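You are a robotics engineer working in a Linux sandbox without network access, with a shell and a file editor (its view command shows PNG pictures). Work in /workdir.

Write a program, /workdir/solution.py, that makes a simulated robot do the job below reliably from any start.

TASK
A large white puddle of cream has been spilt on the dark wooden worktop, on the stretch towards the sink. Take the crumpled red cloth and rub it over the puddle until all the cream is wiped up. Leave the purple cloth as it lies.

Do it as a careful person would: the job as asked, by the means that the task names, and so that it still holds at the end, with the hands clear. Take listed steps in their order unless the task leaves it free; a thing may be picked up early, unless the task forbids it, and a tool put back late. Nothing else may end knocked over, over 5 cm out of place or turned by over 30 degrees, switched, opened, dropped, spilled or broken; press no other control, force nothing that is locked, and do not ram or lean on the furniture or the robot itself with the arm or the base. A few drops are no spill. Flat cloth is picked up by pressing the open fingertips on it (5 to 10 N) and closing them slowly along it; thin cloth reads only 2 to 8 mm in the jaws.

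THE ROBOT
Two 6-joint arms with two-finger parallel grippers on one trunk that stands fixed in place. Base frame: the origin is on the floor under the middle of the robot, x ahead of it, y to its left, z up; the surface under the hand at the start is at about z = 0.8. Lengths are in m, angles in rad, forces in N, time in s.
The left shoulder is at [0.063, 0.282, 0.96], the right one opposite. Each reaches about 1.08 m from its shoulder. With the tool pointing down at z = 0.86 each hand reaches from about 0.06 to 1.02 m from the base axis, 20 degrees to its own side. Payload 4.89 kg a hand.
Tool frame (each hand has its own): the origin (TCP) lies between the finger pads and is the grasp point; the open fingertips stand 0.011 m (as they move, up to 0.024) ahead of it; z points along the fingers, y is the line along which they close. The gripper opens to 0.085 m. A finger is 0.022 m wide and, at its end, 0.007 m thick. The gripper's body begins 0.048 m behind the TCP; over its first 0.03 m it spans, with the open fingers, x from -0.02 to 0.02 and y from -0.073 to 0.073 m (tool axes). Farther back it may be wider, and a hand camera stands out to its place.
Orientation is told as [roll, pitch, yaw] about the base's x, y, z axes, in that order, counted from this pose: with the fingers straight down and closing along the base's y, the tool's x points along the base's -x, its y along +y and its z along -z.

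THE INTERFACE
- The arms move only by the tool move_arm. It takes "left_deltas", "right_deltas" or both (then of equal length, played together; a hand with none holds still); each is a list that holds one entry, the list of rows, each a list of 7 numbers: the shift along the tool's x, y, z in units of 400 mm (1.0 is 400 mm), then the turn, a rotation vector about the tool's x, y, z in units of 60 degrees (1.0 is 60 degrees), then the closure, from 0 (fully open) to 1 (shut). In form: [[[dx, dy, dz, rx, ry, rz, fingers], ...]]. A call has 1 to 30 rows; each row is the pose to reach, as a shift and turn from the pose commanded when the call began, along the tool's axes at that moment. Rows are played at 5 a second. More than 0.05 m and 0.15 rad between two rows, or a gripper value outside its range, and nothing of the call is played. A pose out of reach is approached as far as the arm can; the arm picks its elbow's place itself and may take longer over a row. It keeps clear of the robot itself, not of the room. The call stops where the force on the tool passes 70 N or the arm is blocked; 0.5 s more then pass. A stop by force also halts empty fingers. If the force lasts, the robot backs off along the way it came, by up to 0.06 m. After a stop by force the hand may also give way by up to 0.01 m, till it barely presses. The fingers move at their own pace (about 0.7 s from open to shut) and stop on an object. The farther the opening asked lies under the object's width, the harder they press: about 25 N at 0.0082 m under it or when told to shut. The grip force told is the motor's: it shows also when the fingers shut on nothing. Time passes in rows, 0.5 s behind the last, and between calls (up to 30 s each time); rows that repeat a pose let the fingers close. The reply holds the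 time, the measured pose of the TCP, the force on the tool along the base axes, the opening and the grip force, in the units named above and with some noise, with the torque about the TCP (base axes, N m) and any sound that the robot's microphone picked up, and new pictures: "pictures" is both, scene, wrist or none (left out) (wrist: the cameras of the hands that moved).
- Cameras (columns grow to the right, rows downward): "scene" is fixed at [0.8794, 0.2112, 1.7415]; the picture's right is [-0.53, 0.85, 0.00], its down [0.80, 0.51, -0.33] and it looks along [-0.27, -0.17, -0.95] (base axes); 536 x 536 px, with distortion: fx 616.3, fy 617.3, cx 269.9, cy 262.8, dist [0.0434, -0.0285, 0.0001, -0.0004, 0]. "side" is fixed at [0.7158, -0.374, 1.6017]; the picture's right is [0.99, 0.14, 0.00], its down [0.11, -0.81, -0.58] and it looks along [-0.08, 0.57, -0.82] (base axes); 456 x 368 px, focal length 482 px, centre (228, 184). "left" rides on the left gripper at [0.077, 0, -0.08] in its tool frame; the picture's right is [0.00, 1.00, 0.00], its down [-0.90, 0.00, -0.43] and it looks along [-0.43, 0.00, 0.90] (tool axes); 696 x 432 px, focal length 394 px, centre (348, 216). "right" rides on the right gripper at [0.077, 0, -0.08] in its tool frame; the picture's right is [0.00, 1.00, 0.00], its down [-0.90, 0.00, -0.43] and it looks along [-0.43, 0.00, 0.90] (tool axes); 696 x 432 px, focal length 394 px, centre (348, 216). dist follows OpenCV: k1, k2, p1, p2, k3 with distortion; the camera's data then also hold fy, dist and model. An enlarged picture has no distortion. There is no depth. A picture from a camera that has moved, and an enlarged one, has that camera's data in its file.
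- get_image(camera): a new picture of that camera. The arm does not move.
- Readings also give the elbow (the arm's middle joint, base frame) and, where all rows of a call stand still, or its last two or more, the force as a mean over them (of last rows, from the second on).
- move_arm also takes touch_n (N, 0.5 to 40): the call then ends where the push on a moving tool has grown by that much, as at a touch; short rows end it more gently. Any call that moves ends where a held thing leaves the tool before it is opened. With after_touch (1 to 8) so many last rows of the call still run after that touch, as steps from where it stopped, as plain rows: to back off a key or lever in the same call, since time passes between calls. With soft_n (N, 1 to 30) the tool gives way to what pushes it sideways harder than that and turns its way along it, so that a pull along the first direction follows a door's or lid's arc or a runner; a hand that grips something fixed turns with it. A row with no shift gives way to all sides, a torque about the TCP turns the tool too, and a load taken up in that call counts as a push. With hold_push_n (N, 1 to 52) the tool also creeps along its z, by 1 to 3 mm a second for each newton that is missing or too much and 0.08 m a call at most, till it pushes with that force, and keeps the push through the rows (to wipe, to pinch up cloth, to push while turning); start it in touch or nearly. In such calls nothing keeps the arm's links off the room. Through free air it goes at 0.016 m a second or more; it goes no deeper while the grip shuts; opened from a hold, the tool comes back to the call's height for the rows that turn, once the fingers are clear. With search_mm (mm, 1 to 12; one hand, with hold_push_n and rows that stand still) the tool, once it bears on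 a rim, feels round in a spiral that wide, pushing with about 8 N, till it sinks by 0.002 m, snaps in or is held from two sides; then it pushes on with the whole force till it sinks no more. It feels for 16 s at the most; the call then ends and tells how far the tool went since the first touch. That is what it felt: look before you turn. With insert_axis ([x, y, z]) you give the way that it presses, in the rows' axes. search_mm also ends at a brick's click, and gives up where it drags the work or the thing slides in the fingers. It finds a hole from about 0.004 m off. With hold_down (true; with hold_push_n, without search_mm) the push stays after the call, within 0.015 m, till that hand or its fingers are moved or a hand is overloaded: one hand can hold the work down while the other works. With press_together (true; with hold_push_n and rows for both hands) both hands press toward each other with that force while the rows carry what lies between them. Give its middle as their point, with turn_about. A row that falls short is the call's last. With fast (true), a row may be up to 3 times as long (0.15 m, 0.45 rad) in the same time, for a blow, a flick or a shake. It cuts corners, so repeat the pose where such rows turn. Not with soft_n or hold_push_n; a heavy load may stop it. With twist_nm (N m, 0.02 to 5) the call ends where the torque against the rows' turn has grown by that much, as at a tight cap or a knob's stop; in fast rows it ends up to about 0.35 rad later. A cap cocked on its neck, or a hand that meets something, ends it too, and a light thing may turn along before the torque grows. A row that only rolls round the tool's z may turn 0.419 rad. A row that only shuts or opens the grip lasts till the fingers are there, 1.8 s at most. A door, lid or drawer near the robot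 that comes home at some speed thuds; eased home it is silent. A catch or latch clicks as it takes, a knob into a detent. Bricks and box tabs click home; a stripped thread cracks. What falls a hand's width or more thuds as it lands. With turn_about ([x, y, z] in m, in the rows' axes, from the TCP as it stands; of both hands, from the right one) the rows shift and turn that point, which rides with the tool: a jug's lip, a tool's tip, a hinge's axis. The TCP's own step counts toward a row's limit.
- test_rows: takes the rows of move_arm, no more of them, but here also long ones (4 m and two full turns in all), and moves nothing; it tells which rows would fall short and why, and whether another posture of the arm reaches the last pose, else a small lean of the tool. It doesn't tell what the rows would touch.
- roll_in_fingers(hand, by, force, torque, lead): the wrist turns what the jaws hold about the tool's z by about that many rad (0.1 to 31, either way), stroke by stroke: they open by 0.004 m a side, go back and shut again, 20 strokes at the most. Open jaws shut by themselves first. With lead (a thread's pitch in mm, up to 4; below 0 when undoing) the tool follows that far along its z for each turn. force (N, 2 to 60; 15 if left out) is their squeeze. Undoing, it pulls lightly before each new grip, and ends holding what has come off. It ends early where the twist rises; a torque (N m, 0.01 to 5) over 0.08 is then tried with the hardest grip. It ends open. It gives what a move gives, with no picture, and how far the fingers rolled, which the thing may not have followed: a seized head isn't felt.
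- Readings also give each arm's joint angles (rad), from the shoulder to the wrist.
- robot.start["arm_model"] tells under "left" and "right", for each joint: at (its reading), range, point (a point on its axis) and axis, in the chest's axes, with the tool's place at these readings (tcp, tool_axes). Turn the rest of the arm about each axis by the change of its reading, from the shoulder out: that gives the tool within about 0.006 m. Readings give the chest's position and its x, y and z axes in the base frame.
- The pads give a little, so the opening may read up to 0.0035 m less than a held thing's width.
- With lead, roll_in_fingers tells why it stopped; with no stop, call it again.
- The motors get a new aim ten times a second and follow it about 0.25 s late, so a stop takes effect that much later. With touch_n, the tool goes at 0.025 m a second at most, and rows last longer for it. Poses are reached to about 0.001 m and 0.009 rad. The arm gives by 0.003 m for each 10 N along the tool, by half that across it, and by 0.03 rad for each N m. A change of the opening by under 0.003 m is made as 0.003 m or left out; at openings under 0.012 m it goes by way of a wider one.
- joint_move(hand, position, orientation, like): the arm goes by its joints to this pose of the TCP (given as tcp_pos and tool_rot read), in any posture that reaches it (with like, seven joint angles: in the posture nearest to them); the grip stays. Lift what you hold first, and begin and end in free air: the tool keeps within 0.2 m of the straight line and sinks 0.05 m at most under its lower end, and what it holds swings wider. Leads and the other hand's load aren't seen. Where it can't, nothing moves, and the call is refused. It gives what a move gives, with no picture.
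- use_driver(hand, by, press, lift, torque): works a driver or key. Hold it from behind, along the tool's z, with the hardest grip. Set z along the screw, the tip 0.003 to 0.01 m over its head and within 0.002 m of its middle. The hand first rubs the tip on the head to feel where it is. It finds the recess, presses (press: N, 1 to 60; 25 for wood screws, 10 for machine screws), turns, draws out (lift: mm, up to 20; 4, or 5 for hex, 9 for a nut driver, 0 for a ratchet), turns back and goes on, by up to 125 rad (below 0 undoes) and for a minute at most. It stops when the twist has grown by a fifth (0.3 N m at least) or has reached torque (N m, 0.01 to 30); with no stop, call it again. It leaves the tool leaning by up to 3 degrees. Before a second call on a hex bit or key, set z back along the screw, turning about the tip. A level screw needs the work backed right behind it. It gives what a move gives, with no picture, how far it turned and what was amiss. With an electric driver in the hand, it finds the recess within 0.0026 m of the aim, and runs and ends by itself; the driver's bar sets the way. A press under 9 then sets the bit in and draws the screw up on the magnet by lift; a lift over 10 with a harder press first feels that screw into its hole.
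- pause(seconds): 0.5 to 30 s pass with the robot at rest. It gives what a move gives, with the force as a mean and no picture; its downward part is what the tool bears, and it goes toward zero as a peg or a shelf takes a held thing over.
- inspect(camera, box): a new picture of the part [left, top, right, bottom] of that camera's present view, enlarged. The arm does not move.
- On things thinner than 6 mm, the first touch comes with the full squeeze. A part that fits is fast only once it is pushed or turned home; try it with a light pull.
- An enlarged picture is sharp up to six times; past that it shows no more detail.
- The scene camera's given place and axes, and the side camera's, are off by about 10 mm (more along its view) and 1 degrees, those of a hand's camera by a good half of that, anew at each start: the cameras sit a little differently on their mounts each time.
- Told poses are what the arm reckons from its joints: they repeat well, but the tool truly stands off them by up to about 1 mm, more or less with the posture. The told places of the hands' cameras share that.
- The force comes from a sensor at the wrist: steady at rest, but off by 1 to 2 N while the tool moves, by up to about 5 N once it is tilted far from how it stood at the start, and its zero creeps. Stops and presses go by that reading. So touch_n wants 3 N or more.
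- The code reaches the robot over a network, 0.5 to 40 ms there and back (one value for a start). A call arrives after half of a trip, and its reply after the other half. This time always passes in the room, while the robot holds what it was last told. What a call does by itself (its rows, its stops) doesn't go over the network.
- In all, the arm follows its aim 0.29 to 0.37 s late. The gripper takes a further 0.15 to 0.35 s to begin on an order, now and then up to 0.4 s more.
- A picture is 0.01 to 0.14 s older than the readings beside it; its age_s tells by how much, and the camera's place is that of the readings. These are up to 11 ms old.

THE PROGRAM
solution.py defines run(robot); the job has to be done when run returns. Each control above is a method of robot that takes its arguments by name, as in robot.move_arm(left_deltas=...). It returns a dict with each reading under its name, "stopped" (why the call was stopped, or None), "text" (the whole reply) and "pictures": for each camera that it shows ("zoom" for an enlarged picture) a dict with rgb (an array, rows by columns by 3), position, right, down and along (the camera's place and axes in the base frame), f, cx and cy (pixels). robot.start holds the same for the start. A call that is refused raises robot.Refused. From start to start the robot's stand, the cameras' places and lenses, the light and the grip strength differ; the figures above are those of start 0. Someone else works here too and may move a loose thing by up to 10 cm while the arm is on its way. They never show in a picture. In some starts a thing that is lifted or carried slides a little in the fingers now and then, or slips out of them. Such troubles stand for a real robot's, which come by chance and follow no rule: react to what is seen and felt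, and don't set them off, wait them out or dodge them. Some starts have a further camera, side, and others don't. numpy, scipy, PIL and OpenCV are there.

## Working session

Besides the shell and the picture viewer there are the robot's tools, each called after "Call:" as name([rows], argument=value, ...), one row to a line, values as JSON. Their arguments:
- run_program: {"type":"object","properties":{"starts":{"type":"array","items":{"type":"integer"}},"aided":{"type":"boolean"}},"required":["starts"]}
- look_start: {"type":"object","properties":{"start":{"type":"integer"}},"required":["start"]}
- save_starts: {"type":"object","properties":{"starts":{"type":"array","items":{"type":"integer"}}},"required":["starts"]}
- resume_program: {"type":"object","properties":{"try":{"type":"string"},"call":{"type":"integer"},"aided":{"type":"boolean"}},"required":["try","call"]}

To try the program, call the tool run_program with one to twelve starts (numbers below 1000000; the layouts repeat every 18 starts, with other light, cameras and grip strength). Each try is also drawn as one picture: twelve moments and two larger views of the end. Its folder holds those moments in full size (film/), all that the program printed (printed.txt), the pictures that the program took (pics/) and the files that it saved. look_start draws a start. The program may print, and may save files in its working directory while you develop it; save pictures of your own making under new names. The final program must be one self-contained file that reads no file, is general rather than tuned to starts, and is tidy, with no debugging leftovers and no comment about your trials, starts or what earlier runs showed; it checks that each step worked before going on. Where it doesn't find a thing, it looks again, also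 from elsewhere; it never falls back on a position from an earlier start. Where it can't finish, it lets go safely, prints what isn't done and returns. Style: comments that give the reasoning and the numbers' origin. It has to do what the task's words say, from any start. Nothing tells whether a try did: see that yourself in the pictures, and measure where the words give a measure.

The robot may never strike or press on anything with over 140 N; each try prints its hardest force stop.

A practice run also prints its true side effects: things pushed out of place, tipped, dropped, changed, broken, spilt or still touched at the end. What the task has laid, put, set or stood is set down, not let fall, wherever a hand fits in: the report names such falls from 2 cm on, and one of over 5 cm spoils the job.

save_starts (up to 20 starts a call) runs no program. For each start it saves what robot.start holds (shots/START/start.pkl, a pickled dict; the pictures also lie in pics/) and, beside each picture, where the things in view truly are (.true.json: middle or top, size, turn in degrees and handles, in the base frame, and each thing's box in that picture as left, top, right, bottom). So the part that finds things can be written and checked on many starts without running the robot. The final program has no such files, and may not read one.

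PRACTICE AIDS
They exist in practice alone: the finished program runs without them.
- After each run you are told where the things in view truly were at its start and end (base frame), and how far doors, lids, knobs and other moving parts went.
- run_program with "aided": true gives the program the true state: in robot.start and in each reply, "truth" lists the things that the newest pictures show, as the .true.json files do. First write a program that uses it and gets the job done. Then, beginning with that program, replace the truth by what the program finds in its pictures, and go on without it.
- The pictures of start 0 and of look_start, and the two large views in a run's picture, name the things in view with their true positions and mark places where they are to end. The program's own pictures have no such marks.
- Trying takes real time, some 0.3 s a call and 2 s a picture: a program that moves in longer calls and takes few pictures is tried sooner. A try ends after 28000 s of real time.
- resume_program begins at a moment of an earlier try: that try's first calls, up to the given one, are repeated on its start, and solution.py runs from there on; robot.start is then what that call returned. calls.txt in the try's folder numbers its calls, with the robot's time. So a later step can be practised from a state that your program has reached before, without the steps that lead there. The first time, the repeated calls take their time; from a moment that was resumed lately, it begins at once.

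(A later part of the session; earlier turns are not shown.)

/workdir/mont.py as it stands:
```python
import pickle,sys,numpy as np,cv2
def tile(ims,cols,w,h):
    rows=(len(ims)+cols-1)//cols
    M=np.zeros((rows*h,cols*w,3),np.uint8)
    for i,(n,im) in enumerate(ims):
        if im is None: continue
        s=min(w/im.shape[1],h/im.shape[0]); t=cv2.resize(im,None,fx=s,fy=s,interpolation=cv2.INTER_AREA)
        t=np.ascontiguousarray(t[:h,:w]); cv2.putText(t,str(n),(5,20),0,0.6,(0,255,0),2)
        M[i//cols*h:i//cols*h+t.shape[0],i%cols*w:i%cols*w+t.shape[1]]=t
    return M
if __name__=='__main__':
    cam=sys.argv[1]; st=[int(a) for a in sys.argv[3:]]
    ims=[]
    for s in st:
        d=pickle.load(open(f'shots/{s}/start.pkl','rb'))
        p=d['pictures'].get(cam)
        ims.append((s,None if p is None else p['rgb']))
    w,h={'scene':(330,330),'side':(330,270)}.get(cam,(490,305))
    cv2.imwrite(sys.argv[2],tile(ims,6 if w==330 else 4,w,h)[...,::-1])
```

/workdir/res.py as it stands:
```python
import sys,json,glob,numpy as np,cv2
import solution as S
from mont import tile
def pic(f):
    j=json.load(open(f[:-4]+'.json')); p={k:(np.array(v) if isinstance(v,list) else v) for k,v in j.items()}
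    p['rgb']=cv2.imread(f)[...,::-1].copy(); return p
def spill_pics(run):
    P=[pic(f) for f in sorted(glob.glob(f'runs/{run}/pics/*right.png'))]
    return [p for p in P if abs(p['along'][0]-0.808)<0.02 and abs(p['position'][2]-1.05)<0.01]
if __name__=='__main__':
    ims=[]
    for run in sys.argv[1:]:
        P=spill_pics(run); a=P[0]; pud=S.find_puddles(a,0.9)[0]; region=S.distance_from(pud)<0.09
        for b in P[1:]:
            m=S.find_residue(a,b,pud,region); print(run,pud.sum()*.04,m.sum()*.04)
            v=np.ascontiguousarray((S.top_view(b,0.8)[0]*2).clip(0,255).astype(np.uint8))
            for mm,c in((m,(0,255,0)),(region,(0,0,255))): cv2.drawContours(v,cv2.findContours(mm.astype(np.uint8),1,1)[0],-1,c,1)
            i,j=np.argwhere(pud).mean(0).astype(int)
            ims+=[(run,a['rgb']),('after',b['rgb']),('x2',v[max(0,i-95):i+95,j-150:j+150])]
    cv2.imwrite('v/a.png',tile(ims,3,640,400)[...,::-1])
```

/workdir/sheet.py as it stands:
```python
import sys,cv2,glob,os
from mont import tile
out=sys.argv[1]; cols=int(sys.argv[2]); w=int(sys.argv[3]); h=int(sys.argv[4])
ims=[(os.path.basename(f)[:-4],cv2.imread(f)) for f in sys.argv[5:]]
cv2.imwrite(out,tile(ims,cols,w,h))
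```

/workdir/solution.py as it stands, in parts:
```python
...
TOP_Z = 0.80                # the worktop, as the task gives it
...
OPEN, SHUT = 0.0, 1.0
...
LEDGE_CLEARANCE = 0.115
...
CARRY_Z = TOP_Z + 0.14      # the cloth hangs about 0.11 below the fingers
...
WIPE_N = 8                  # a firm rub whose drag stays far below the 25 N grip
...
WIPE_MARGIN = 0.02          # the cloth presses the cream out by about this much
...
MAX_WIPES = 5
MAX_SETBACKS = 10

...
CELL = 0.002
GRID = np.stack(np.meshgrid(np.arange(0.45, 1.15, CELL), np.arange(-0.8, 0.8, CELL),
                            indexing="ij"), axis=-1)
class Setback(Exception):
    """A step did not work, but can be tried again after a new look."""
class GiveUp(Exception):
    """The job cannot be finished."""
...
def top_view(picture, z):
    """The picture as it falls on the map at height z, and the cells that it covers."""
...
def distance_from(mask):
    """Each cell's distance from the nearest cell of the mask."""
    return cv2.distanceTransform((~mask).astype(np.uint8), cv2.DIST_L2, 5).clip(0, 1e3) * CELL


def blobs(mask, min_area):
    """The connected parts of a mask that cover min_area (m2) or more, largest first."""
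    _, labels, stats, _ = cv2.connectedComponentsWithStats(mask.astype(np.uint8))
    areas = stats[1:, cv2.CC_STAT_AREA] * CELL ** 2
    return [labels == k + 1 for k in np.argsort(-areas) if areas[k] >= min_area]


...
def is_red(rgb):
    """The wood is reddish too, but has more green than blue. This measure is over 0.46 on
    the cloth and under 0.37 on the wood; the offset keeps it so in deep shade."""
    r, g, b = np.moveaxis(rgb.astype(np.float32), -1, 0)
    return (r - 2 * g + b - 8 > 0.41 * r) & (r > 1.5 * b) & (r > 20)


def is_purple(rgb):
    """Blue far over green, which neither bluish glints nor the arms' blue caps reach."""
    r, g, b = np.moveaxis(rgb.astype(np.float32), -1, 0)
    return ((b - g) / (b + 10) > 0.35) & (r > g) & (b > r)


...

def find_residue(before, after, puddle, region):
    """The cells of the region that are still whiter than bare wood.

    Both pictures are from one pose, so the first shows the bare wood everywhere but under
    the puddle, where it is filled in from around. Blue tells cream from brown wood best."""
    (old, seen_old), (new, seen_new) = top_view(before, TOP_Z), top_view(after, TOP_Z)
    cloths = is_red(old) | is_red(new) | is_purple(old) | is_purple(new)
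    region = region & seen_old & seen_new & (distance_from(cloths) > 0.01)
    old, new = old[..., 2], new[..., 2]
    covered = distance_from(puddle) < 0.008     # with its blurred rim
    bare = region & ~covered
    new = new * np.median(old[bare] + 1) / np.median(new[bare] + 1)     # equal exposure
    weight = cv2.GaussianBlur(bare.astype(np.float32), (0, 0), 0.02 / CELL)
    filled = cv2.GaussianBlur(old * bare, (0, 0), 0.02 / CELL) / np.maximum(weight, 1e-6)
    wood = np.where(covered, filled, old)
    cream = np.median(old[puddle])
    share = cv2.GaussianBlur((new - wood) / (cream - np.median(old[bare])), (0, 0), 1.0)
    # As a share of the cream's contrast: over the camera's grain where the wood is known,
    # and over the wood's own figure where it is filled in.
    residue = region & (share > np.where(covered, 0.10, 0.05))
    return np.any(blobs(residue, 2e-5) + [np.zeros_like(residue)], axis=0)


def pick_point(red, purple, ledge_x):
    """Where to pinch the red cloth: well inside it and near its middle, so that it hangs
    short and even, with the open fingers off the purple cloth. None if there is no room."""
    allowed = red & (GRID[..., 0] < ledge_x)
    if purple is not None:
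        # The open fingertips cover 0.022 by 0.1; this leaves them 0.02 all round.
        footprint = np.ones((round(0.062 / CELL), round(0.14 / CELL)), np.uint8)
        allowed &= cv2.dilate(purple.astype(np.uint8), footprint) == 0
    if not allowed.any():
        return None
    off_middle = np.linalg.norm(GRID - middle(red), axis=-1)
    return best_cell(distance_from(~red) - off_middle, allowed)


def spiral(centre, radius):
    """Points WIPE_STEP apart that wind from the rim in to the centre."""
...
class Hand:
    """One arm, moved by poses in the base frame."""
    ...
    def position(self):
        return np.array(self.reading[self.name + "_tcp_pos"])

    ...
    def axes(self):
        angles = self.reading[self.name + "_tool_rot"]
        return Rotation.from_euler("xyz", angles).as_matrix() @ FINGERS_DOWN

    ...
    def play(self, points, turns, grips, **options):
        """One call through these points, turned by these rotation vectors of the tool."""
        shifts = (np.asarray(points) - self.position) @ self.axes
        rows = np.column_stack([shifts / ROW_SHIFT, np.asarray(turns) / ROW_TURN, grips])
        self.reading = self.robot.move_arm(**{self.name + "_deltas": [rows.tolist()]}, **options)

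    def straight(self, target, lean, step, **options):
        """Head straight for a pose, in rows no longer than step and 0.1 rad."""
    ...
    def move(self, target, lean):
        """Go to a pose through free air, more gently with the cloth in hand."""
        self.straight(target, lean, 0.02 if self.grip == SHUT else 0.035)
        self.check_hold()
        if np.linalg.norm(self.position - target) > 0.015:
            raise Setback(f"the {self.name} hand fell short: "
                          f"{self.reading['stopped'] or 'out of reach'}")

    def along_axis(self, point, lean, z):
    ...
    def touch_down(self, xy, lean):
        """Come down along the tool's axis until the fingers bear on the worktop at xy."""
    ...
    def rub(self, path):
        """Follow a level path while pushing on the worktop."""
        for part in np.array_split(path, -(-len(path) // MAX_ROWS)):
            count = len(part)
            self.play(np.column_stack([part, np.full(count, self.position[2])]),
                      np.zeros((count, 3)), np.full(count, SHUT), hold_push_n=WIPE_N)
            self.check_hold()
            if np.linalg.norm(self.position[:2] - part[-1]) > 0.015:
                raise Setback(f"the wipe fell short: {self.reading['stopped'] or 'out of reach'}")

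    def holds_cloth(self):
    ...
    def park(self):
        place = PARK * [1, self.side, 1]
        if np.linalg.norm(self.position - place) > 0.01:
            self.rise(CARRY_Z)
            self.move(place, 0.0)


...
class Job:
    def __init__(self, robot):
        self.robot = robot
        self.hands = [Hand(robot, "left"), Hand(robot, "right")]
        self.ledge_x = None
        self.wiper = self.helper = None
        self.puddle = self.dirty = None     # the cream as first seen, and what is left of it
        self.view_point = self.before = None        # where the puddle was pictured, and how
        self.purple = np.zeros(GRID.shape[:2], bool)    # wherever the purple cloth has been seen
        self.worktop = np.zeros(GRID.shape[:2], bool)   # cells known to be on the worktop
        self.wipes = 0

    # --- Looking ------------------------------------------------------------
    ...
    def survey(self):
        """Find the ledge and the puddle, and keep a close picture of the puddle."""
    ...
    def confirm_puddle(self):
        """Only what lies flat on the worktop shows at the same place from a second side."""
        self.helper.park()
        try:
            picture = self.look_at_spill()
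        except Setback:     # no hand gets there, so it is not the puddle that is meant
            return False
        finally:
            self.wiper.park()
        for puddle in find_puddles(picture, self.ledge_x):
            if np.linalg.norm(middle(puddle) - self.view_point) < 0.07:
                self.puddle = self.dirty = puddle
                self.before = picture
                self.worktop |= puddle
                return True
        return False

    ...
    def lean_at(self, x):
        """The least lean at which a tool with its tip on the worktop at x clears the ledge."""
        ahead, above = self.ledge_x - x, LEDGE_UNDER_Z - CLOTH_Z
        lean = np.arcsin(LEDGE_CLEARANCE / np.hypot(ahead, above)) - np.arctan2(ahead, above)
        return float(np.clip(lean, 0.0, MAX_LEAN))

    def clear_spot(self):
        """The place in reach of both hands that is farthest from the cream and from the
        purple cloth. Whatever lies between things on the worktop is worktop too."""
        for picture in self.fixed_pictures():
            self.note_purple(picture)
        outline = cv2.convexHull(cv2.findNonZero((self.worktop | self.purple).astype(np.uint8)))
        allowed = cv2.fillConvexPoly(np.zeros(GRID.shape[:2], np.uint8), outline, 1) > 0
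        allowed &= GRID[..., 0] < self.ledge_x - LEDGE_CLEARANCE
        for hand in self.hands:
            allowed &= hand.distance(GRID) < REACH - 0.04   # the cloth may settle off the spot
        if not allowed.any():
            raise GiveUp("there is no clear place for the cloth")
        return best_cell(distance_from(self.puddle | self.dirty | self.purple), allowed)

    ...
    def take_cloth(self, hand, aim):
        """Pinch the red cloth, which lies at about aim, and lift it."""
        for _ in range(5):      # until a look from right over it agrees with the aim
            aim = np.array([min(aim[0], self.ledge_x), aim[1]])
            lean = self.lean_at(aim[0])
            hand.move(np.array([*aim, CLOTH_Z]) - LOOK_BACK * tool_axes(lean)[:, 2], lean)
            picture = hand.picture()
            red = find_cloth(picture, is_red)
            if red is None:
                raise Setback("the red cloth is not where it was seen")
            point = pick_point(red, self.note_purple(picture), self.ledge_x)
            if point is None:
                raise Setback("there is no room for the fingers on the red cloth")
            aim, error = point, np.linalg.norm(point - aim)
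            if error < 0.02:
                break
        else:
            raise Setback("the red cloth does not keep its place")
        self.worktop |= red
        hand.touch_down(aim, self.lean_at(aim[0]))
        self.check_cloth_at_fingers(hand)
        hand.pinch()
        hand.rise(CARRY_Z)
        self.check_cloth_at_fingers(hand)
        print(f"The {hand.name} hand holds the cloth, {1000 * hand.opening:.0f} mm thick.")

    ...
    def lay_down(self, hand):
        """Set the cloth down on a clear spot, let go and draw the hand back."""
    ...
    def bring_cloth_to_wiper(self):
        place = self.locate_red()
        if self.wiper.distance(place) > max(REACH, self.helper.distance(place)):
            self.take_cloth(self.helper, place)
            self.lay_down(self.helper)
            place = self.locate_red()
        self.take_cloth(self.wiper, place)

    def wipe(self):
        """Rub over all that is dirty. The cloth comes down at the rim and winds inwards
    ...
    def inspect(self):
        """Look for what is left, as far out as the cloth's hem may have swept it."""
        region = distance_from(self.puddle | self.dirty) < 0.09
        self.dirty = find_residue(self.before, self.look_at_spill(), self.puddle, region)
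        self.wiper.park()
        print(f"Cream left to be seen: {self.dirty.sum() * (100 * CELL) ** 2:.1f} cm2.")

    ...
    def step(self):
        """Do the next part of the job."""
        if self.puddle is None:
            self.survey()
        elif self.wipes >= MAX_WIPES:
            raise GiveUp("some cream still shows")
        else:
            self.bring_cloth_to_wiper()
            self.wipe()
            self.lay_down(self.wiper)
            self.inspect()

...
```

Call:
run_program(starts=[1], aided=true)

```text
start 1: the program ran to its end; ended at 2 s after 29 calls; force stops 0; side effects: none; picture: runs/007_start1/film.png
truly, at the start (base frame, m): red cleaning cloth middle [0.794, 0.159, 0.814], its own corners [[0.896, 0.186, 0.802], [0.815, 0.097, 0.805], [0.805, 0.096, 0.802], [0.891, 0.176, 0.802]], 29% lying open; purple cleaning cloth middle [0.693, 0.335, 0.815], its own corners [[0.78, 0.419, 0.81], [0.775, 0.267, 0.811], [0.773, 0.258, 0.802], [0.78, 0.418, 0.802]], 28% lying open
truly, at the end (base frame, m): red cleaning cloth middle [0.794, 0.159, 0.814], its own corners [[0.896, 0.186, 0.802], [0.815, 0.097, 0.805], [0.805, 0.096, 0.802], [0.891, 0.176, 0.802]], 29% lying open; purple cleaning cloth middle [0.693, 0.335, 0.815], its own corners [[0.78, 0.419, 0.81], [0.775, 0.267, 0.811], [0.773, 0.258, 0.802], [0.78, 0.418, 0.802]], 28% lying open
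0.0 0.55 -0.17 every row is in reach
0.0 0.6 -0.23 every row is in reach
0.0 0.6 -0.1 every row is in reach
0.0 0.65 -0.13 every row is in reach
0.0 0.7 0.05 every row is in reach
0.0 0.8 -0.13 every row is in reach
0.0 0.6 0.12 every row is in reach
0.15 0.55 -0.17 every row is in reach
0.15 0.6 -0.23 every row is in reach
0.15 0.6 -0.1 every row is in reach
0.15 0.65 -0.13 every row is in reach
0.15 0.7 0.05 every row is in reach
0.15 0.8 -0.13 every row is in reach
0.15 0.6 0.12 every row is in reach
0.3 0.55 -0.17 every row is in reach
0.3 0.6 -0.23 every row is in reach
0.3 0.6 -0.1 every row is in reach
0.3 0.65 -0.13 every row is in reach
0.3 0.7 0.05 every row is in reach
0.3 0.8 -0.13 every row is in reach
0.3 0.6 0.12 every row is in reach
0.45 0.55 -0.17 every row is in reach
0.45 0.6 -0.23 every row is in reach
0.45 0.6 -0.1 every row is in reach
0.45 0.65 -0.13 every row is in reach
0.45 0.7 0.05 every row is in reach
0.45 0.8 -0.13 every row is in reach
0.45 0.6 0.12 every row is in reach
```

View /workdir/v/a.png

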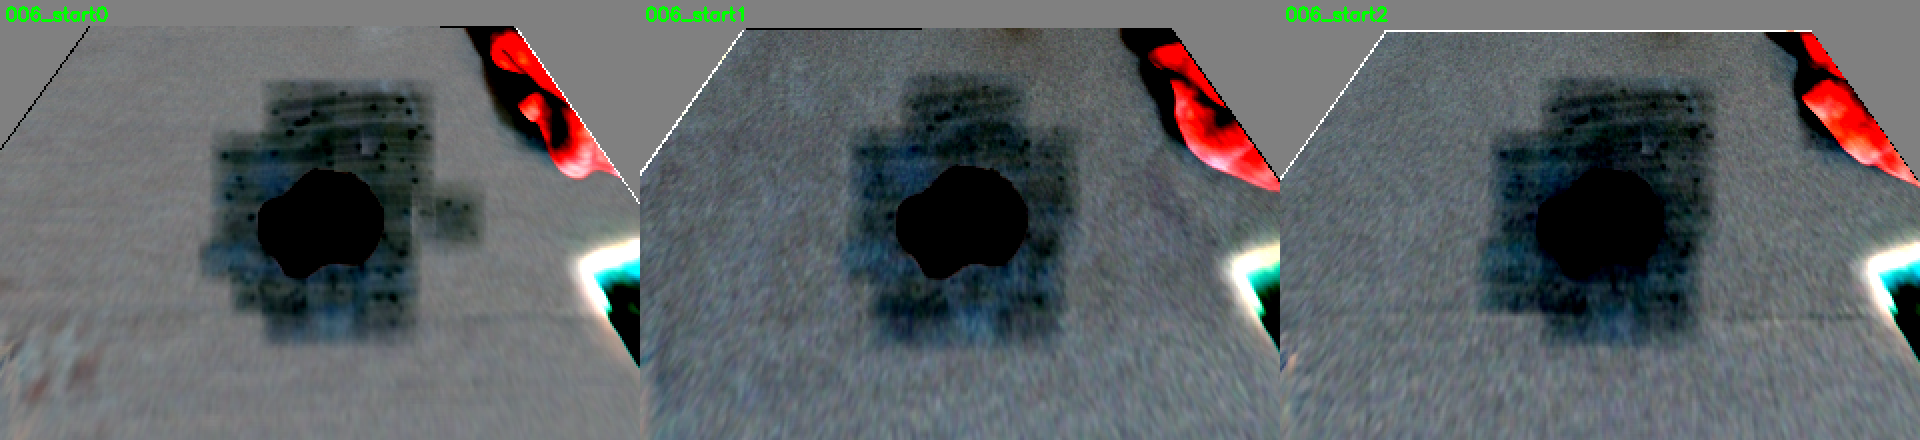

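```bash
cd /workdir; sed -n 66,102p runs/006_start1/calls.txt | tr '\n' ';'; echo; sed -n 70,104p runs/006_start0/calls.txt | tr '\n' ';'; P=runs/006_start1/pics; ls $P/*.png | sed -n 28,36p; python3 sheet.py v/a.png 3 600 380 $P/090_right.png runs/006_start0/pics/094_right.png runs/006_start0/pics/048_right.png
```

```text
66 138.1 s move_arm;67 138.2 s get_image;68 140.4 s move_arm;69 141.9 s move_arm;70 145.0 s move_arm;71 145.0 s get_image;72 151.6 s move_arm;73 158.3 s move_arm;74 160.2 s move_arm;75 163.4 s move_arm;76 164.7 s move_arm;77 166.9 s move_arm;78 166.9 s get_image;79 169.0 s move_arm;80 169.1 s get_image;81 170.6 s move_arm;82 174.2 s move_arm;83 174.2 s get_image;84 180.5 s move_arm;85 182.3 s move_arm;86 182.4 s get_image;87 184.8 s move_arm;88 186.3 s move_arm;89 189.4 s move_arm;90 189.4 s get_image;91 196.0 s move_arm;92 202.7 s move_arm;93 203.9 s move_arm;94 207.2 s move_arm;95 208.4 s move_arm;96 210.7 s move_arm;97 210.7 s get_image;98 212.8 s move_arm;99 212.8 s get_image;100 214.3 s move_arm;101 217.6 s move_arm;102 217.6 s get_image;
70 137.0 s move_arm;71 137.0 s get_image;72 139.5 s move_arm;73 140.9 s move_arm;74 144.0 s move_arm;75 144.0 s get_image;76 150.6 s move_arm;77 157.9 s move_arm;78 159.1 s move_arm;79 162.3 s move_arm;80 163.6 s move_arm;81 166.2 s move_arm;82 166.2 s get_image;83 168.7 s move_arm;84 168.7 s get_image;85 170.1 s move_arm;86 173.6 s move_arm;87 173.6 s get_image;88 179.2 s move_arm;89 181.0 s move_arm;90 181.0 s get_image;91 183.6 s move_arm;92 185.0 s move_arm;93 187.8 s move_arm;94 187.8 s get_image;95 194.5 s move_arm;96 201.1 s move_arm;97 202.3 s move_arm;98 205.7 s move_arm;99 206.9 s move_arm;100 209.5 s move_arm;101 209.5 s get_image;102 212.0 s move_arm;103 212.0 s get_image;104 213.5 s move_arm;runs/006_start1/pics/090_right.png
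runs/006_start1/pics/099_scene.png
runs/006_start1/pics/101_right.png
runs/006_start1/pics/104_right.png
runs/006_start1/pics/108_right.png
runs/006_start1/pics/112_right.png
runs/006_start1/pics/121_scene.png
runs/006_start1/pics/123_right.png
runs/006_start1/pics/126_right.png
```

View /workdir/v/a.png

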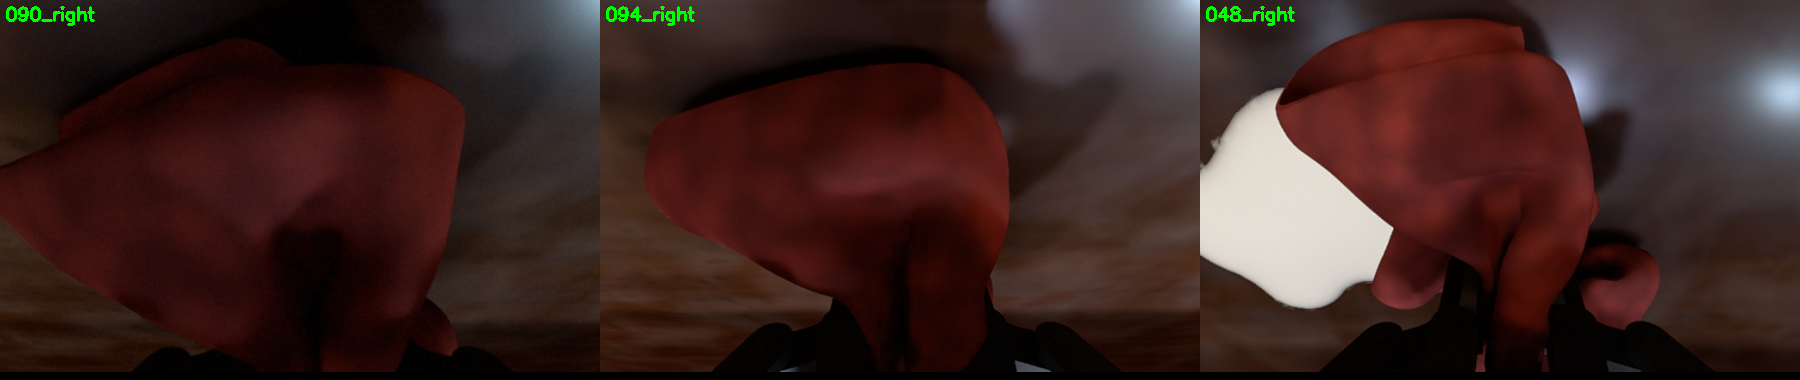

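```bash
cd /workdir; cat > t1.py <<'E'

def run(robot):
    h=Hand(robot,'right'); h.grip=SHUT
    f=lambda r:print(' | '.join(x for x in r['text'].split('\n') if not x.startswith(('left','chest','right_joint','right_elbow')) and 'allow' not in x))
    f(robot.start)
    p=h.position; c=np.array([p[0],p[1]-0.17])
    path=spiral(c,0.17); path[:,0]=np.minimum(path[:,0],0.816)
    for k in range(3):
        part=path[30*k:30*k+30]
        h.play(np.column_stack([part,np.full(30,h.position[2])]),np.zeros((30,3)),np.ones(30),hold_push_n=WIPE_N)
        print('want',part[-1]); f(h.reading)
    t=h.position+[0,0,0.05]
    h.straight(t,0.45,0.02); print('want',t); f(h.reading)
E
cat sol_v1.py t1.py > solution.py
```

```text
(no output)
```

Call:
resume_program(try="006_start1", call=70)

```text
start 1: the program ran to its end; ended at 166 s after 4 calls; force stops 0; side effects: red cloth is still touched; picture: runs/008_start1/film.png
truly, at the start (base frame, m): red cleaning cloth middle [0.794, 0.159, 0.814], its own corners [[0.896, 0.186, 0.802], [0.815, 0.097, 0.805], [0.805, 0.096, 0.802], [0.891, 0.176, 0.802]], 29% lying open; purple cleaning cloth middle [0.693, 0.335, 0.815], its own corners [[0.78, 0.419, 0.81], [0.775, 0.267, 0.811], [0.773, 0.258, 0.802], [0.78, 0.418, 0.802]], 28% lying open
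truly, at the end (base frame, m): red cleaning cloth middle [0.77, -0.148, 0.864], its own corners [[0.792, -0.139, 0.818], [0.77, -0.172, 0.802], [0.75, -0.164, 0.817], [0.831, -0.136, 0.827]], 11% lying open; purple cleaning cloth middle [0.693, 0.335, 0.815], its own corners [[0.78, 0.419, 0.81], [0.779, 0.252, 0.803], [0.777, 0.242, 0.802], [0.78, 0.418, 0.802]], 28% lying open
clock: 145.0 | right_tcp_pos: [0.6924, -0.0579, 0.8295] | right_tool_rot: [-0.002, -0.428, -0.002] | right_ft_force: [0.8, 0.5, 0.9] | right_torque: [-0.09, 0.06, 0.04] | right_opening: 0.0184 | right_gripper_force: 25.6 | stopped in row 13 (right hand): the force on the tool changed by as much as was asked; the commanded pose now lies on the row's line, as far along as the tool got
want [ 0.75165331 -0.37521256]
clock: 151.6 | right_tcp_pos: [0.7514, -0.3746, 0.8319] | right_tool_rot: [-0.005, -0.424, 0.002] | right_ft_force: [-0.6, 0.2, -0.7] | right_torque: [-0.05, -0.05, 0.05] | right_opening: 0.0184 | right_gripper_force: 25.0
want [ 0.55776537 -0.17070771]
clock: 158.3 | right_tcp_pos: [0.573, -0.1652, 0.8272] | right_tool_rot: [0.007, -0.455, 0.003] | right_ft_force: [8.3, 14.5, 41.9] | right_torque: [-0.04, -0.02, 0.14] | right_opening: 0.02 | right_gripper_force: 28.6
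want [ 0.78919358 -0.13726356]
clock: 164.9 | right_tcp_pos: [0.7784, -0.1454, 0.8283] | right_tool_rot: [-0.009, -0.438, 0.002] | right_ft_force: [4.3, -5.0, 13.9] | right_torque: [-0.18, -0.02, 0.05] | right_opening: 0.018 | right_gripper_force: 25.3
want [ 0.7784 -0.1454  0.8783]
clock: 166.2 | right_tcp_pos: [0.7768, -0.145, 0.8696] | right_tool_rot: [0.002, -0.437, 0.0] | right_ft_force: [0.2, 1.1, -1.0] | right_torque: [-0.16, 0.05, -0.02] | right_opening: 0.018 | right_gripper_force: 25.2
```

```bash
cd /workdir; cat > t1.py <<'E'

def run(robot):
    h=Hand(robot,'right'); h.grip=SHUT
    def f(w):
        r=h.reading; print(r['clock'],'err',np.round(h.position[:2]-w,4),'z',h.position[2],r['right_tool_rot'],r['right_ft_force'],r['stopped'])
    p=h.position; c=np.array([p[0],p[1]-0.09])
    path=spiral(c,0.09)
    def go(path,n,**kw):
        for k in range(0,len(path),n):
            part=path[k:k+n]; m=len(part)
            o=dict(insert_axis=[float(v) for v in h.axes.T@[0,0,-1]]) if kw.get('ia') else {}
            h.play(np.column_stack([part,np.full(m,h.position[2])]),np.zeros((m,3)),np.ones(m),hold_push_n=WIPE_N,**o); f(part[-1])
    print('insert axis'); go(path[:30],5,ia=True)
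    for lean,ia in((0.2,False),(0.2,True),(0.0,False)):
        print(lean,ia)
        h.straight([*path[0],0.86],lean,0.02); h.touch_down(path[0],lean); go(path[:30],6,ia=ia)
E
cat sol_v1.py t1.py > solution.py
```

```text
(no output)
```

Call:
resume_program(try="006_start1", call=70)

```text
start 1: the program ran to its end; ended at 199 s after 30 calls; force stops 0; side effects: red cloth is still touched; picture: runs/009_start1/film.png
truly, at the start (base frame, m): red cleaning cloth middle [0.794, 0.159, 0.814], its own corners [[0.896, 0.186, 0.802], [0.815, 0.097, 0.805], [0.805, 0.096, 0.802], [0.891, 0.176, 0.802]], 29% lying open; purple cleaning cloth middle [0.693, 0.335, 0.815], its own corners [[0.78, 0.419, 0.81], [0.775, 0.267, 0.811], [0.773, 0.258, 0.802], [0.78, 0.418, 0.802]], 28% lying open
truly, at the end (base frame, m): red cleaning cloth middle [0.634, -0.118, 0.825], its own corners [[0.682, -0.077, 0.802], [0.617, -0.137, 0.801], [0.605, -0.142, 0.805], [0.729, -0.094, 0.802]], 12% lying open; purple cleaning cloth middle [0.693, 0.335, 0.815], its own corners [[0.78, 0.419, 0.81], [0.779, 0.252, 0.803], [0.777, 0.242, 0.802], [0.78, 0.418, 0.802]], 28% lying open
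insert axis
146.6 err [0.0004 0.0012] z 0.8285 [0.0, -0.433, -0.002] [2.7, 3.7, 8.0] None
148.3 err [-0.0005 -0.0002] z 0.8284 [0.0, -0.426, 0.0] [-1.3, 4.2, 7.5] None
149.9 err [-0.0007 -0.0008] z 0.8285 [-0.005, -0.424, 0.002] [-3.7, 0.6, 8.1] None
151.6 err [ 0.0012 -0.0007] z 0.8285 [-0.007, -0.426, 0.002] [-0.9, -2.4, 5.9] None
153.2 err [0.001  0.0001] z 0.8284 [-0.005, -0.433, 0.004] [3.1, -1.0, 7.8] None
154.9 err [-0.0004  0.0019] z 0.8284 [0.0, -0.431, 0.002] [2.0, 3.9, 8.0] None
0.2 False
162.4 err [0.0052 0.0031] z 0.8281 [0.002, -0.211, -0.004] [3.8, 6.4, 16.9] None
164.2 err [-0.0043 -0.0025] z 0.8268 [0.0, -0.201, -0.003] [-1.4, 1.6, 3.3] None
166.1 err [ 0.0009 -0.0005] z 0.8275 [-0.005, -0.201, -0.003] [-1.5, -0.7, 3.0] None
167.9 err [ 0.0039 -0.0008] z 0.8265 [-0.009, -0.211, -0.002] [3.7, -2.7, 11.8] None
169.8 err [0.0028 0.0048] z 0.8259 [0.005, -0.216, -0.003] [7.1, 9.7, 21.3] None
0.2 True
177.3 err [0.0007 0.0017] z 0.8261 [0.005, -0.206, -0.001] [1.9, 3.7, 7.3] None
179.1 err [-0.0015 -0.0008] z 0.8262 [0.003, -0.201, 0.0] [-1.9, 2.6, 6.3] None
181.0 err [ 0.0009 -0.0015] z 0.8258 [-0.002, -0.201, 0.0] [-2.2, -1.7, 6.0] None
182.8 err [ 0.0016 -0.0003] z 0.826 [0.0, -0.208, 0.0] [2.5, -1.7, 7.1] None
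184.7 err [-0.0003  0.0022] z 0.826 [0.005, -0.206, -0.002] [1.9, 4.0, 8.1] None
0.0 False
192.1 err [0.0021 0.001 ] z 0.8248 [0.001, -0.006, 0.003] [1.6, 2.7, 6.5] None
193.9 err [-0.002  -0.0004] z 0.8242 [0.0, 0.0, 0.005] [-3.0, 2.7, 8.4] None
195.8 err [ 0.0006 -0.002 ] z 0.8244 [-0.007, 0.0, 0.005] [-2.5, -2.5, 7.5] None
197.6 err [ 0.002  -0.0004] z 0.8245 [-0.005, -0.007, 0.004] [2.1, -2.4, 6.8] None
199.5 err [-0.0004  0.0029] z 0.8242 [0.002, -0.005, 0.005] [1.4, 2.7, 7.0] None
```

```bash
cd /workdir; cp sol_v1.py solution.py; python3 - <<'E'
s=open('solution.py').read()
def rep(a,b):
    global s
    assert s.count(a)==1,a
    s=s.replace(a,b)
i=s.index('def find_residue'); j=s.index('def pick_point')
s=s[:i]+'''def find_residue(before, after, puddle, region):
    """The cells of the region that are still whiter than bare wood.

    Both pictures are from one pose, so the first shows the bare wood everywhere but under
    the puddle, where it is filled in from around. Blue tells cream from brown wood best."""
    (old, seen_old), (new, seen_new) = top_view(before, TOP_Z), top_view(after, TOP_Z)
    cloths = is_red(old) | is_red(new) | is_purple(old) | is_purple(new)
    usable = seen_old & seen_new & (distance_from(cloths) > 0.01)
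    old, new = old[..., 2], new[..., 2]
    # Exposure is matched on the wood outside the region, since wiped wood is damp and darker.
    dry = usable & ~region & (distance_from(region) < 0.1)
    new = new * np.median((old[dry] + 1) / (new[dry] + 1))
    covered = distance_from(puddle) < 0.008     # with its blurred rim
    bare = usable & ~covered
    weight = cv2.GaussianBlur(bare.astype(np.float32), (0, 0), 0.02 / CELL)
    filled = cv2.GaussianBlur(old * bare, (0, 0), 0.02 / CELL) / np.maximum(weight, 1e-6)
    contrast = np.median(old[puddle] - filled[puddle])
    share = cv2.GaussianBlur((new - np.where(covered, filled, old)) / contrast, (0, 0), 1.0)
    # The limits lie above the camera's grain where the wood is known, and above the wood's
    # own figure where it is filled in.
    residue = usable & region & (share > np.where(covered, 0.07, 0.04))
    return np.any(blobs(residue, 0.004 ** 2) + [np.zeros_like(residue)], axis=0)


'''+s[j:]
rep('''            raise Setback(f"the {self.name} hand fell short: "
                          f"{self.reading['stopped'] or 'out of reach'}")
''','''            raise self.fell_short()

    def fell_short(self):
        return Setback(self.reading["stopped"] or f"the {self.name} hand did not reach its goal")
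''')
rep('''        """Follow a level path while pushing on the worktop."""
''','''        """Follow a level path while pushing on the worktop. The push is aimed straight down:
        along a leaning tool it would rise and fall with the direction of travel."""
''')
rep('''np.full(count, SHUT), hold_push_n=WIPE_N)
''','''np.full(count, SHUT),
                      hold_push_n=WIPE_N, insert_axis=(-self.axes[2]).tolist())
''')
rep('''                raise Setback(f"the wipe fell short: {self.reading['stopped'] or 'out of reach'}")
''','''                raise self.fell_short()
''')
rep('''        self.worktop = np.zeros(GRID.shape[:2], bool)   # cells known to be on the worktop
        self.wipes = 0
''','''        self.red_home = None                # where the red cloth first lay
        self.wipes = self.inspections = 0
''')
rep('''                self.worktop |= puddle
''','')
rep('''        self.worktop |= red
''','''        if self.red_home is None:
            self.red_home = red
''')
rep('''        outline = cv2.convexHull(cv2.findNonZero((self.worktop | self.purple).astype(np.uint8)))
        allowed = cv2.fillConvexPoly(np.zeros(GRID.shape[:2], np.uint8), outline, 1) > 0
        allowed &= GRID[..., 0] < self.ledge_x - LEDGE_CLEARANCE
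''','''        things = (self.puddle | self.red_home | self.purple).astype(np.uint8)
        between = cv2.fillConvexPoly(things, cv2.convexHull(cv2.findNonZero(things)), 1) > 0
        allowed = distance_from(~between) > 0.03        # the fixed cameras' error
        allowed &= GRID[..., 0] < self.ledge_x - LEDGE_CLEARANCE
''')
rep('''        elif self.wipes >= MAX_WIPES:
            raise GiveUp("some cream still shows")
        else:
            self.bring_cloth_to_wiper()
            self.wipe()
''','''        elif self.inspections >= MAX_WIPES:
            raise GiveUp("some cream still shows")
        else:
            self.bring_cloth_to_wiper()
            if self.wipes == self.inspections:      # else only the laying down went wrong
                self.wipe()
''')
rep('''        self.wiper.park()
        print(f"Cream left''','''        self.inspections += 1
        self.wiper.park()
        print(f"Cream left''')
rep("MAX_SETBACKS = 10","MAX_SETBACKS = 8")
open('solution.py','w').write(s)
E
cp solution.py sol_v2.py; python3 res.py 006_start0 006_start1 006_start2
cat > t1.py <<'E'

def run(robot):
    job=Job(robot); job.survey(); job.bring_cloth_to_wiper()
    centre, radius = cv2.minEnclosingCircle(GRID[job.dirty].astype(np.float32))
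    inward = spiral(np.array(centre), radius + WIPE_MARGIN); print(centre,radius,len(inward))
    w=job.wiper; lean=job.lean_at(inward[:,0].max())
    n=len(inward)//2
    for part in (inward[:n],inward[n:],inward[::-1][:n],inward[::-1][n:]):
        w.move([*part[0],CARRY_Z],lean); w.touch_down(part[0],lean); w.rub(part)
        print(w.position,w.reading['right_ft_force'],w.opening)
        job.lay_down(w); job.inspect(); job.dirty=job.puddle
        job.bring_cloth_to_wiper()
E
cat sol_v2.py t1.py > solution.py
```

```text
006_start0 86.84 0.0
006_start1 90.76 0.0
006_start2 88.96000000000001 0.0
```

Call:
run_program(starts=[3], aided=true)

```text
start 3: the program crashed; ended at 178 s after 97 calls; force stops 1, the hardest at 70 N; side effects: red cloth is still touched; picture: runs/010_start3/film.png
truly, at the start (base frame, m): red cleaning cloth middle [0.844, 0.259, 0.814], its own corners [[0.946, 0.286, 0.802], [0.865, 0.197, 0.805], [0.855, 0.196, 0.802], [0.941, 0.276, 0.802]], 29% lying open; purple cleaning cloth middle [0.743, 0.435, 0.815], its own corners [[0.83, 0.519, 0.81], [0.825, 0.367, 0.811], [0.824, 0.358, 0.802], [0.83, 0.518, 0.802]], 28% lying open
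truly, at the end (base frame, m): red cleaning cloth middle [0.753, -0.094, 0.83], its own corners [[0.802, -0.099, 0.802], [0.747, -0.096, 0.801], [0.763, -0.088, 0.801], [0.834, -0.093, 0.802]], 10% lying open; purple cleaning cloth middle [0.743, 0.435, 0.815], its own corners [[0.83, 0.519, 0.81], [0.828, 0.348, 0.802], [0.827, 0.341, 0.802], [0.83, 0.518, 0.802]], 28% lying open
The left hand holds the cloth, 11 mm thick.
The right hand holds the cloth, 17 mm thick.
(0.7400000095367432, -0.12999999523162842) 0.0609276257455349 56
[ 0.6845 -0.1267  0.8308] [0.7, 4.4, 7.4] 0.0173
Cream left to be seen: 36.4 cm2.
The right hand holds the cloth, 18 mm thick.
[ 0.7409 -0.1292  0.8285] [4.0, -0.4, 7.8] 0.0177
Cream left to be seen: 0.0 cm2.
The right hand holds the cloth, 17 mm thick.
Traceback (most recent call last):
  File "solution.py", line 605, in run
    w.move([*part[0],CARRY_Z],lean); w.touch_down(part[0],lean); w.rub(part)
                                                                 ~~~~~^^^^^^
  File "solution.py", line 331, in rub
    raise self.fell_short()
<run_path>.Setback: stopped in row 21 (right hand): the force on the tool passed its limit at 70 N (the readings are from after the stop); the commanded pose is now the measured one
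```

```bash
cd /workdir; cp sol_v2.py solution.py; python3 res.py $(ls runs | tail -1)
```

```text
010_start3 87.56 36.4
010_start3 87.56 0.0
```

View /workdir/v/a.png

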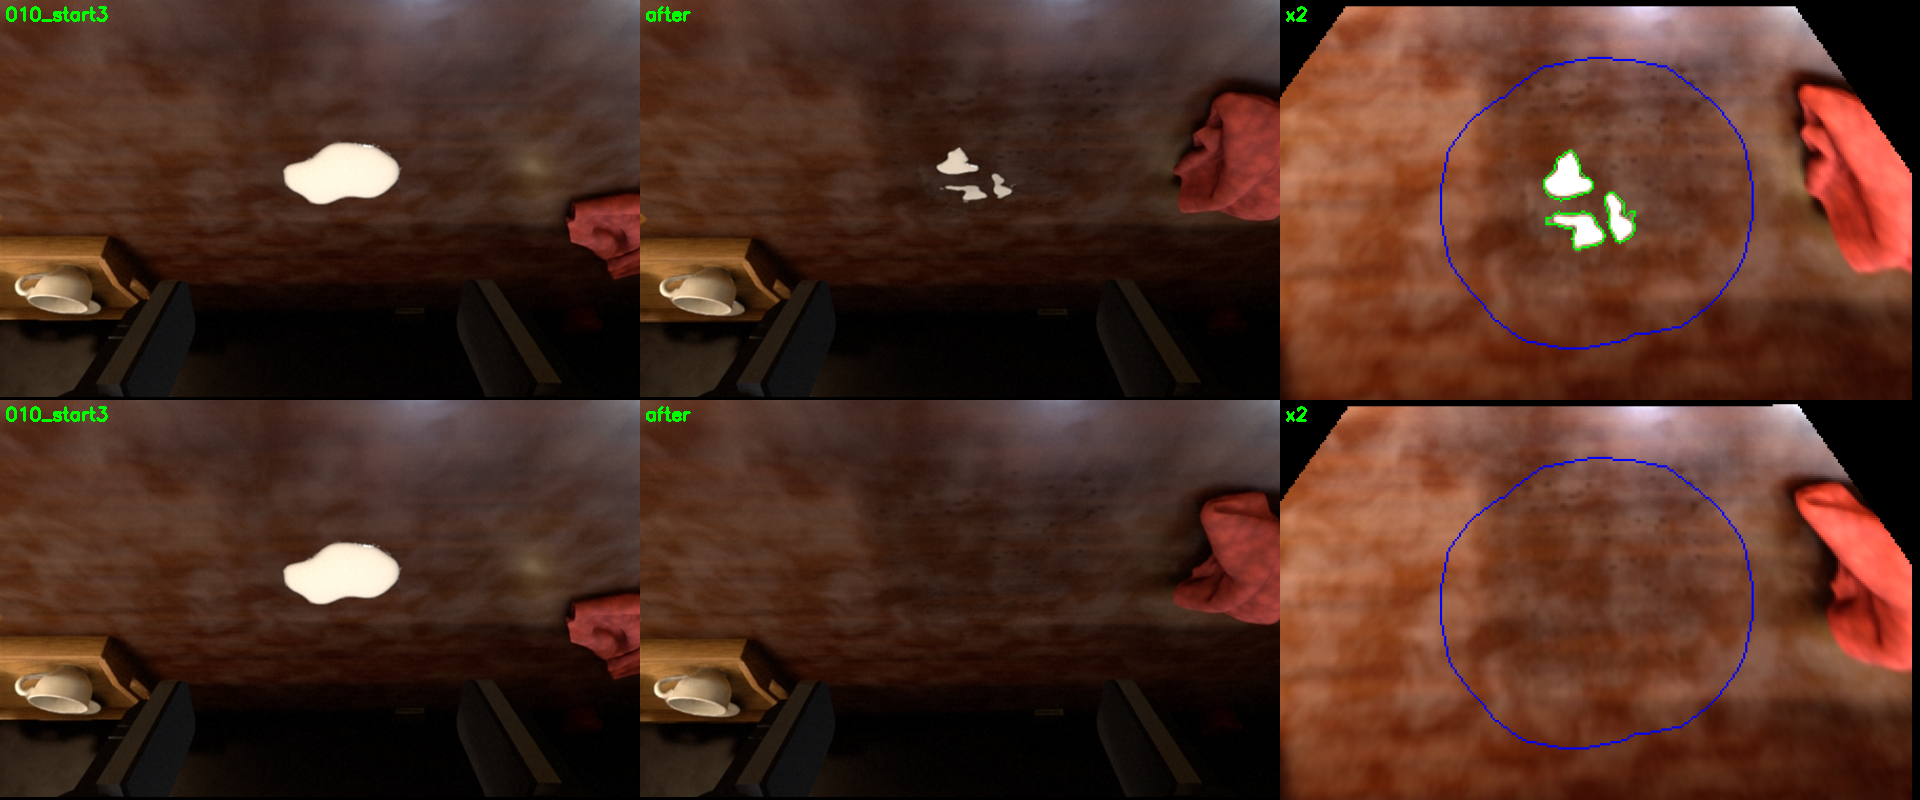

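```bash
cd /workdir; tail -12 runs/010_start3/calls.txt; ls runs/010_start3/film runs/010_start3/pics | grep png | tail -50 | tr '\n' ' '
```

```text
86 151.8 s move_arm
87 151.8 s get_image
88 153.3 s move_arm
89 156.9 s move_arm
90 156.9 s get_image
91 163.2 s move_arm
92 165.1 s move_arm
93 165.1 s get_image
94 168.4 s move_arm
95 169.9 s move_arm
96 173.1 s move_arm
97 177.6 s move_arm
00_0s.png 01_8s.png 02_24s.png 03_35s.png 04_57s.png 05_72s.png 06_90s.png 07_108s.png 08_124s.png 09_139s.png 10_157s.png 11_178s.png 000_left.png 000_right.png 000_scene.png 000_side.png 003_scene.png 004_scene.png 006_right.png 008_scene.png 010_left.png 012_left.png 016_left.png 020_left.png 021_scene.png 022_side.png 031_left.png 033_scene.png 035_right.png 037_right.png 041_right.png 045_right.png 052_scene.png 053_side.png 062_right.png 066_right.png 068_scene.png 070_right.png 074_right.png 078_right.png 085_scene.png 086_side.png 095_right.png 098_right.png 101_scene.png 103_right.png 105_right.png 109_right.png 112_right.png 
```

View /workdir/runs/010_start3/film.png

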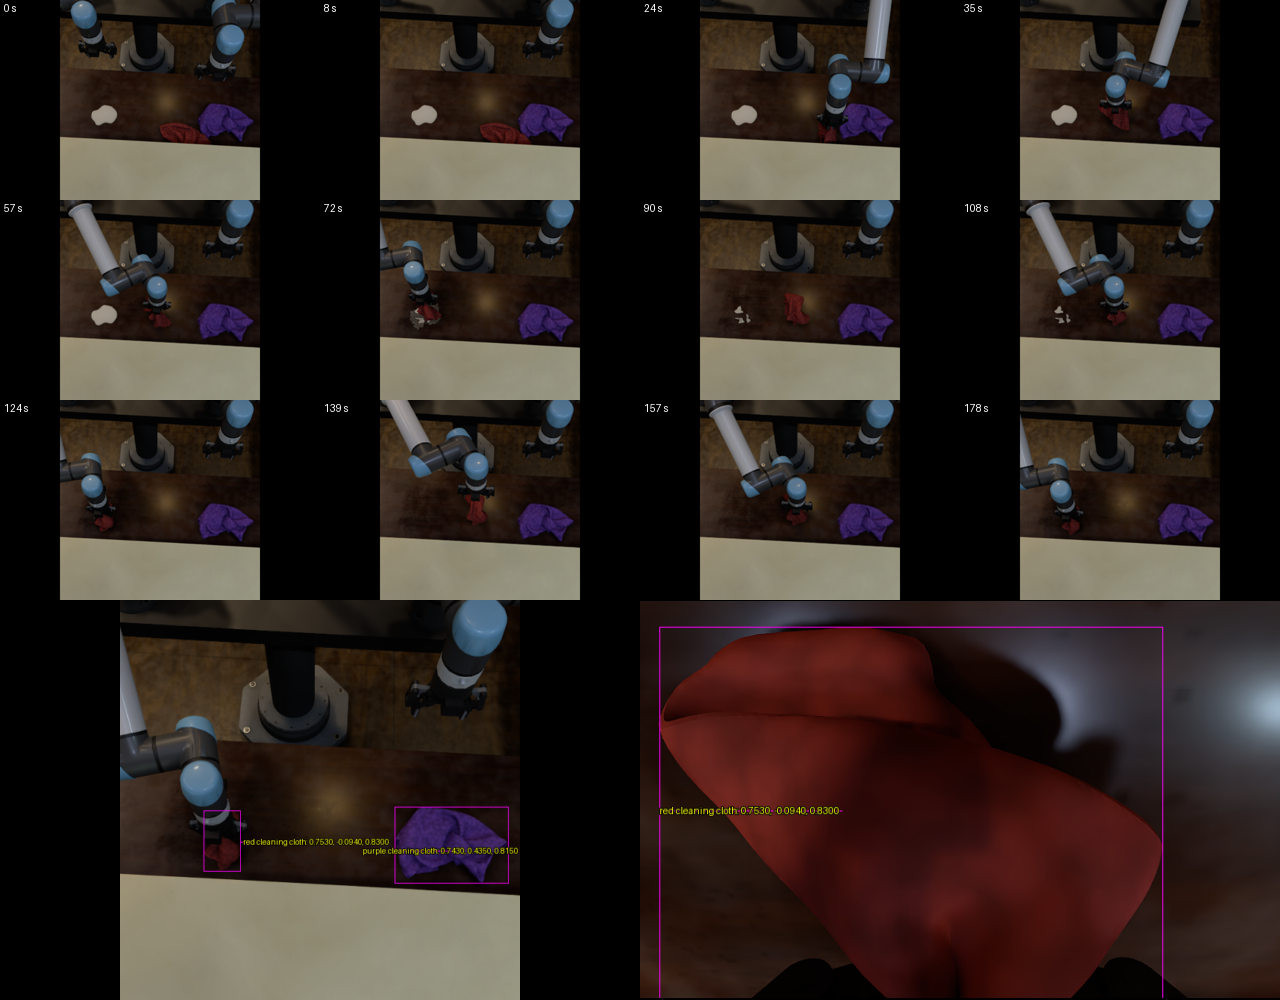

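```bash
cd /workdir; cat > t1.py <<'E'

def run(robot):
    h=Hand(robot,'right'); h.grip=SHUT
    def f(w):
        r=h.reading; print(r['clock'],'err',np.round(h.position[:2]-w,4),'z',h.position[2],r['right_tool_rot'],r['right_ft_force'],r['right_torque'],h.opening,r['right_gripper_force'],r['stopped'])
    path=spiral(np.array((0.7400000095367432, -0.12999999523162842)),0.0609276257455349+0.02)[::-1][:28]
    f(path[0])
    def go(part,n=WIPE_N):
        m=len(part)
        h.play(np.column_stack([part,np.full(m,h.position[2])]),np.zeros((m,3)),np.ones(m),hold_push_n=n,insert_axis=(-h.axes[2]).tolist()); f(part[-1])
    go(path); print(h.reading['text'])
    r=robot.pause(seconds=1); print(r['right_ft_force'],r['right_tcp_pos'])
E
cat sol_v2.py t1.py > solution.py
```

```text
(no output)
```

Call:
resume_program(try="010_start3", call=96, aided=true)

```text
start 3: the program ran to its end; ended at 181 s after 2 calls; force stops 0; side effects: red cloth is still touched; picture: runs/011_start3/film.png
truly, at the start (base frame, m): red cleaning cloth middle [0.844, 0.259, 0.814], its own corners [[0.946, 0.286, 0.802], [0.865, 0.197, 0.805], [0.855, 0.196, 0.802], [0.941, 0.276, 0.802]], 29% lying open; purple cleaning cloth middle [0.743, 0.435, 0.815], its own corners [[0.83, 0.519, 0.81], [0.825, 0.367, 0.811], [0.824, 0.358, 0.802], [0.83, 0.518, 0.802]], 28% lying open
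truly, at the end (base frame, m): red cleaning cloth middle [0.688, -0.152, 0.83], its own corners [[0.736, -0.156, 0.802], [0.68, -0.152, 0.801], [0.697, -0.145, 0.801], [0.771, -0.162, 0.814]], 10% lying open; purple cleaning cloth middle [0.743, 0.435, 0.815], its own corners [[0.83, 0.519, 0.81], [0.828, 0.348, 0.802], [0.827, 0.341, 0.802], [0.83, 0.518, 0.802]], 28% lying open
truly, parts that move: crockery cupboard left door turns from 0 (shut) to 95 (open) degrees: 0 at the start, 0 to 0 on the way, 0 at the end
173.1 err [-0.0007 -0.    ] z 0.8254 [-0.002, -0.113, -0.001] [0.2, -0.2, 1.9] [-0.05, 0.1, 0.03] 0.0173 26.2 stopped in row 13 (right hand): the force on the tool changed by as much as was asked; the commanded pose now lies on the row's line, as far along as the tool got
179.4 err [ 0.0018 -0.0014] z 0.8253 [0.0, -0.118, -0.001] [2.7, -2.8, 6.3] [0.0, 0.02, 0.04] 0.0173 26.2 None
clock: 179.4
left_tcp_pos: [0.5499, 0.3598, 1.0993]
left_tool_rot: [0.0, 0.002, 0.0]
left_ft_force: [-0.4, -0.5, 0.3]
left_torque: [0.07, -0.04, 0.01]
left_opening: 0.0851
left_gripper_force: 0.1
left_joint angles: [-0.152, -0.033, 0.0, 1.714, 1.679, 1.571, -0.152]
left_elbow: [0.0472, 0.4111, 1.385]
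right_tcp_pos: [0.69, -0.1496, 0.8253]
right_tool_rot: [0.0, -0.118, -0.001]
right_ft_force: [2.7, -2.8, 6.3]
right_torque: [0.0, 0.02, 0.04]
right_opening: 0.0173
right_gripper_force: 26.2
right_joint angles: [0.218, 0.618, 0.0, 1.651, 2.386, 1.597, 0.218]
right_elbow: [0.2992, -0.36, 1.306]
right joints allow a turn about the tool's z of: [2.793, -3.142]
chest position: [-0.0001, -0.0001, 0.96]
chest axes: [[1.0, 0.0, 0.0001], [0.0, 1.0, 0.0], [-0.0001, 0.0, 1.0]]
[2.9, -2.9, 6.5] [0.6898, -0.1493, 0.8252]
```

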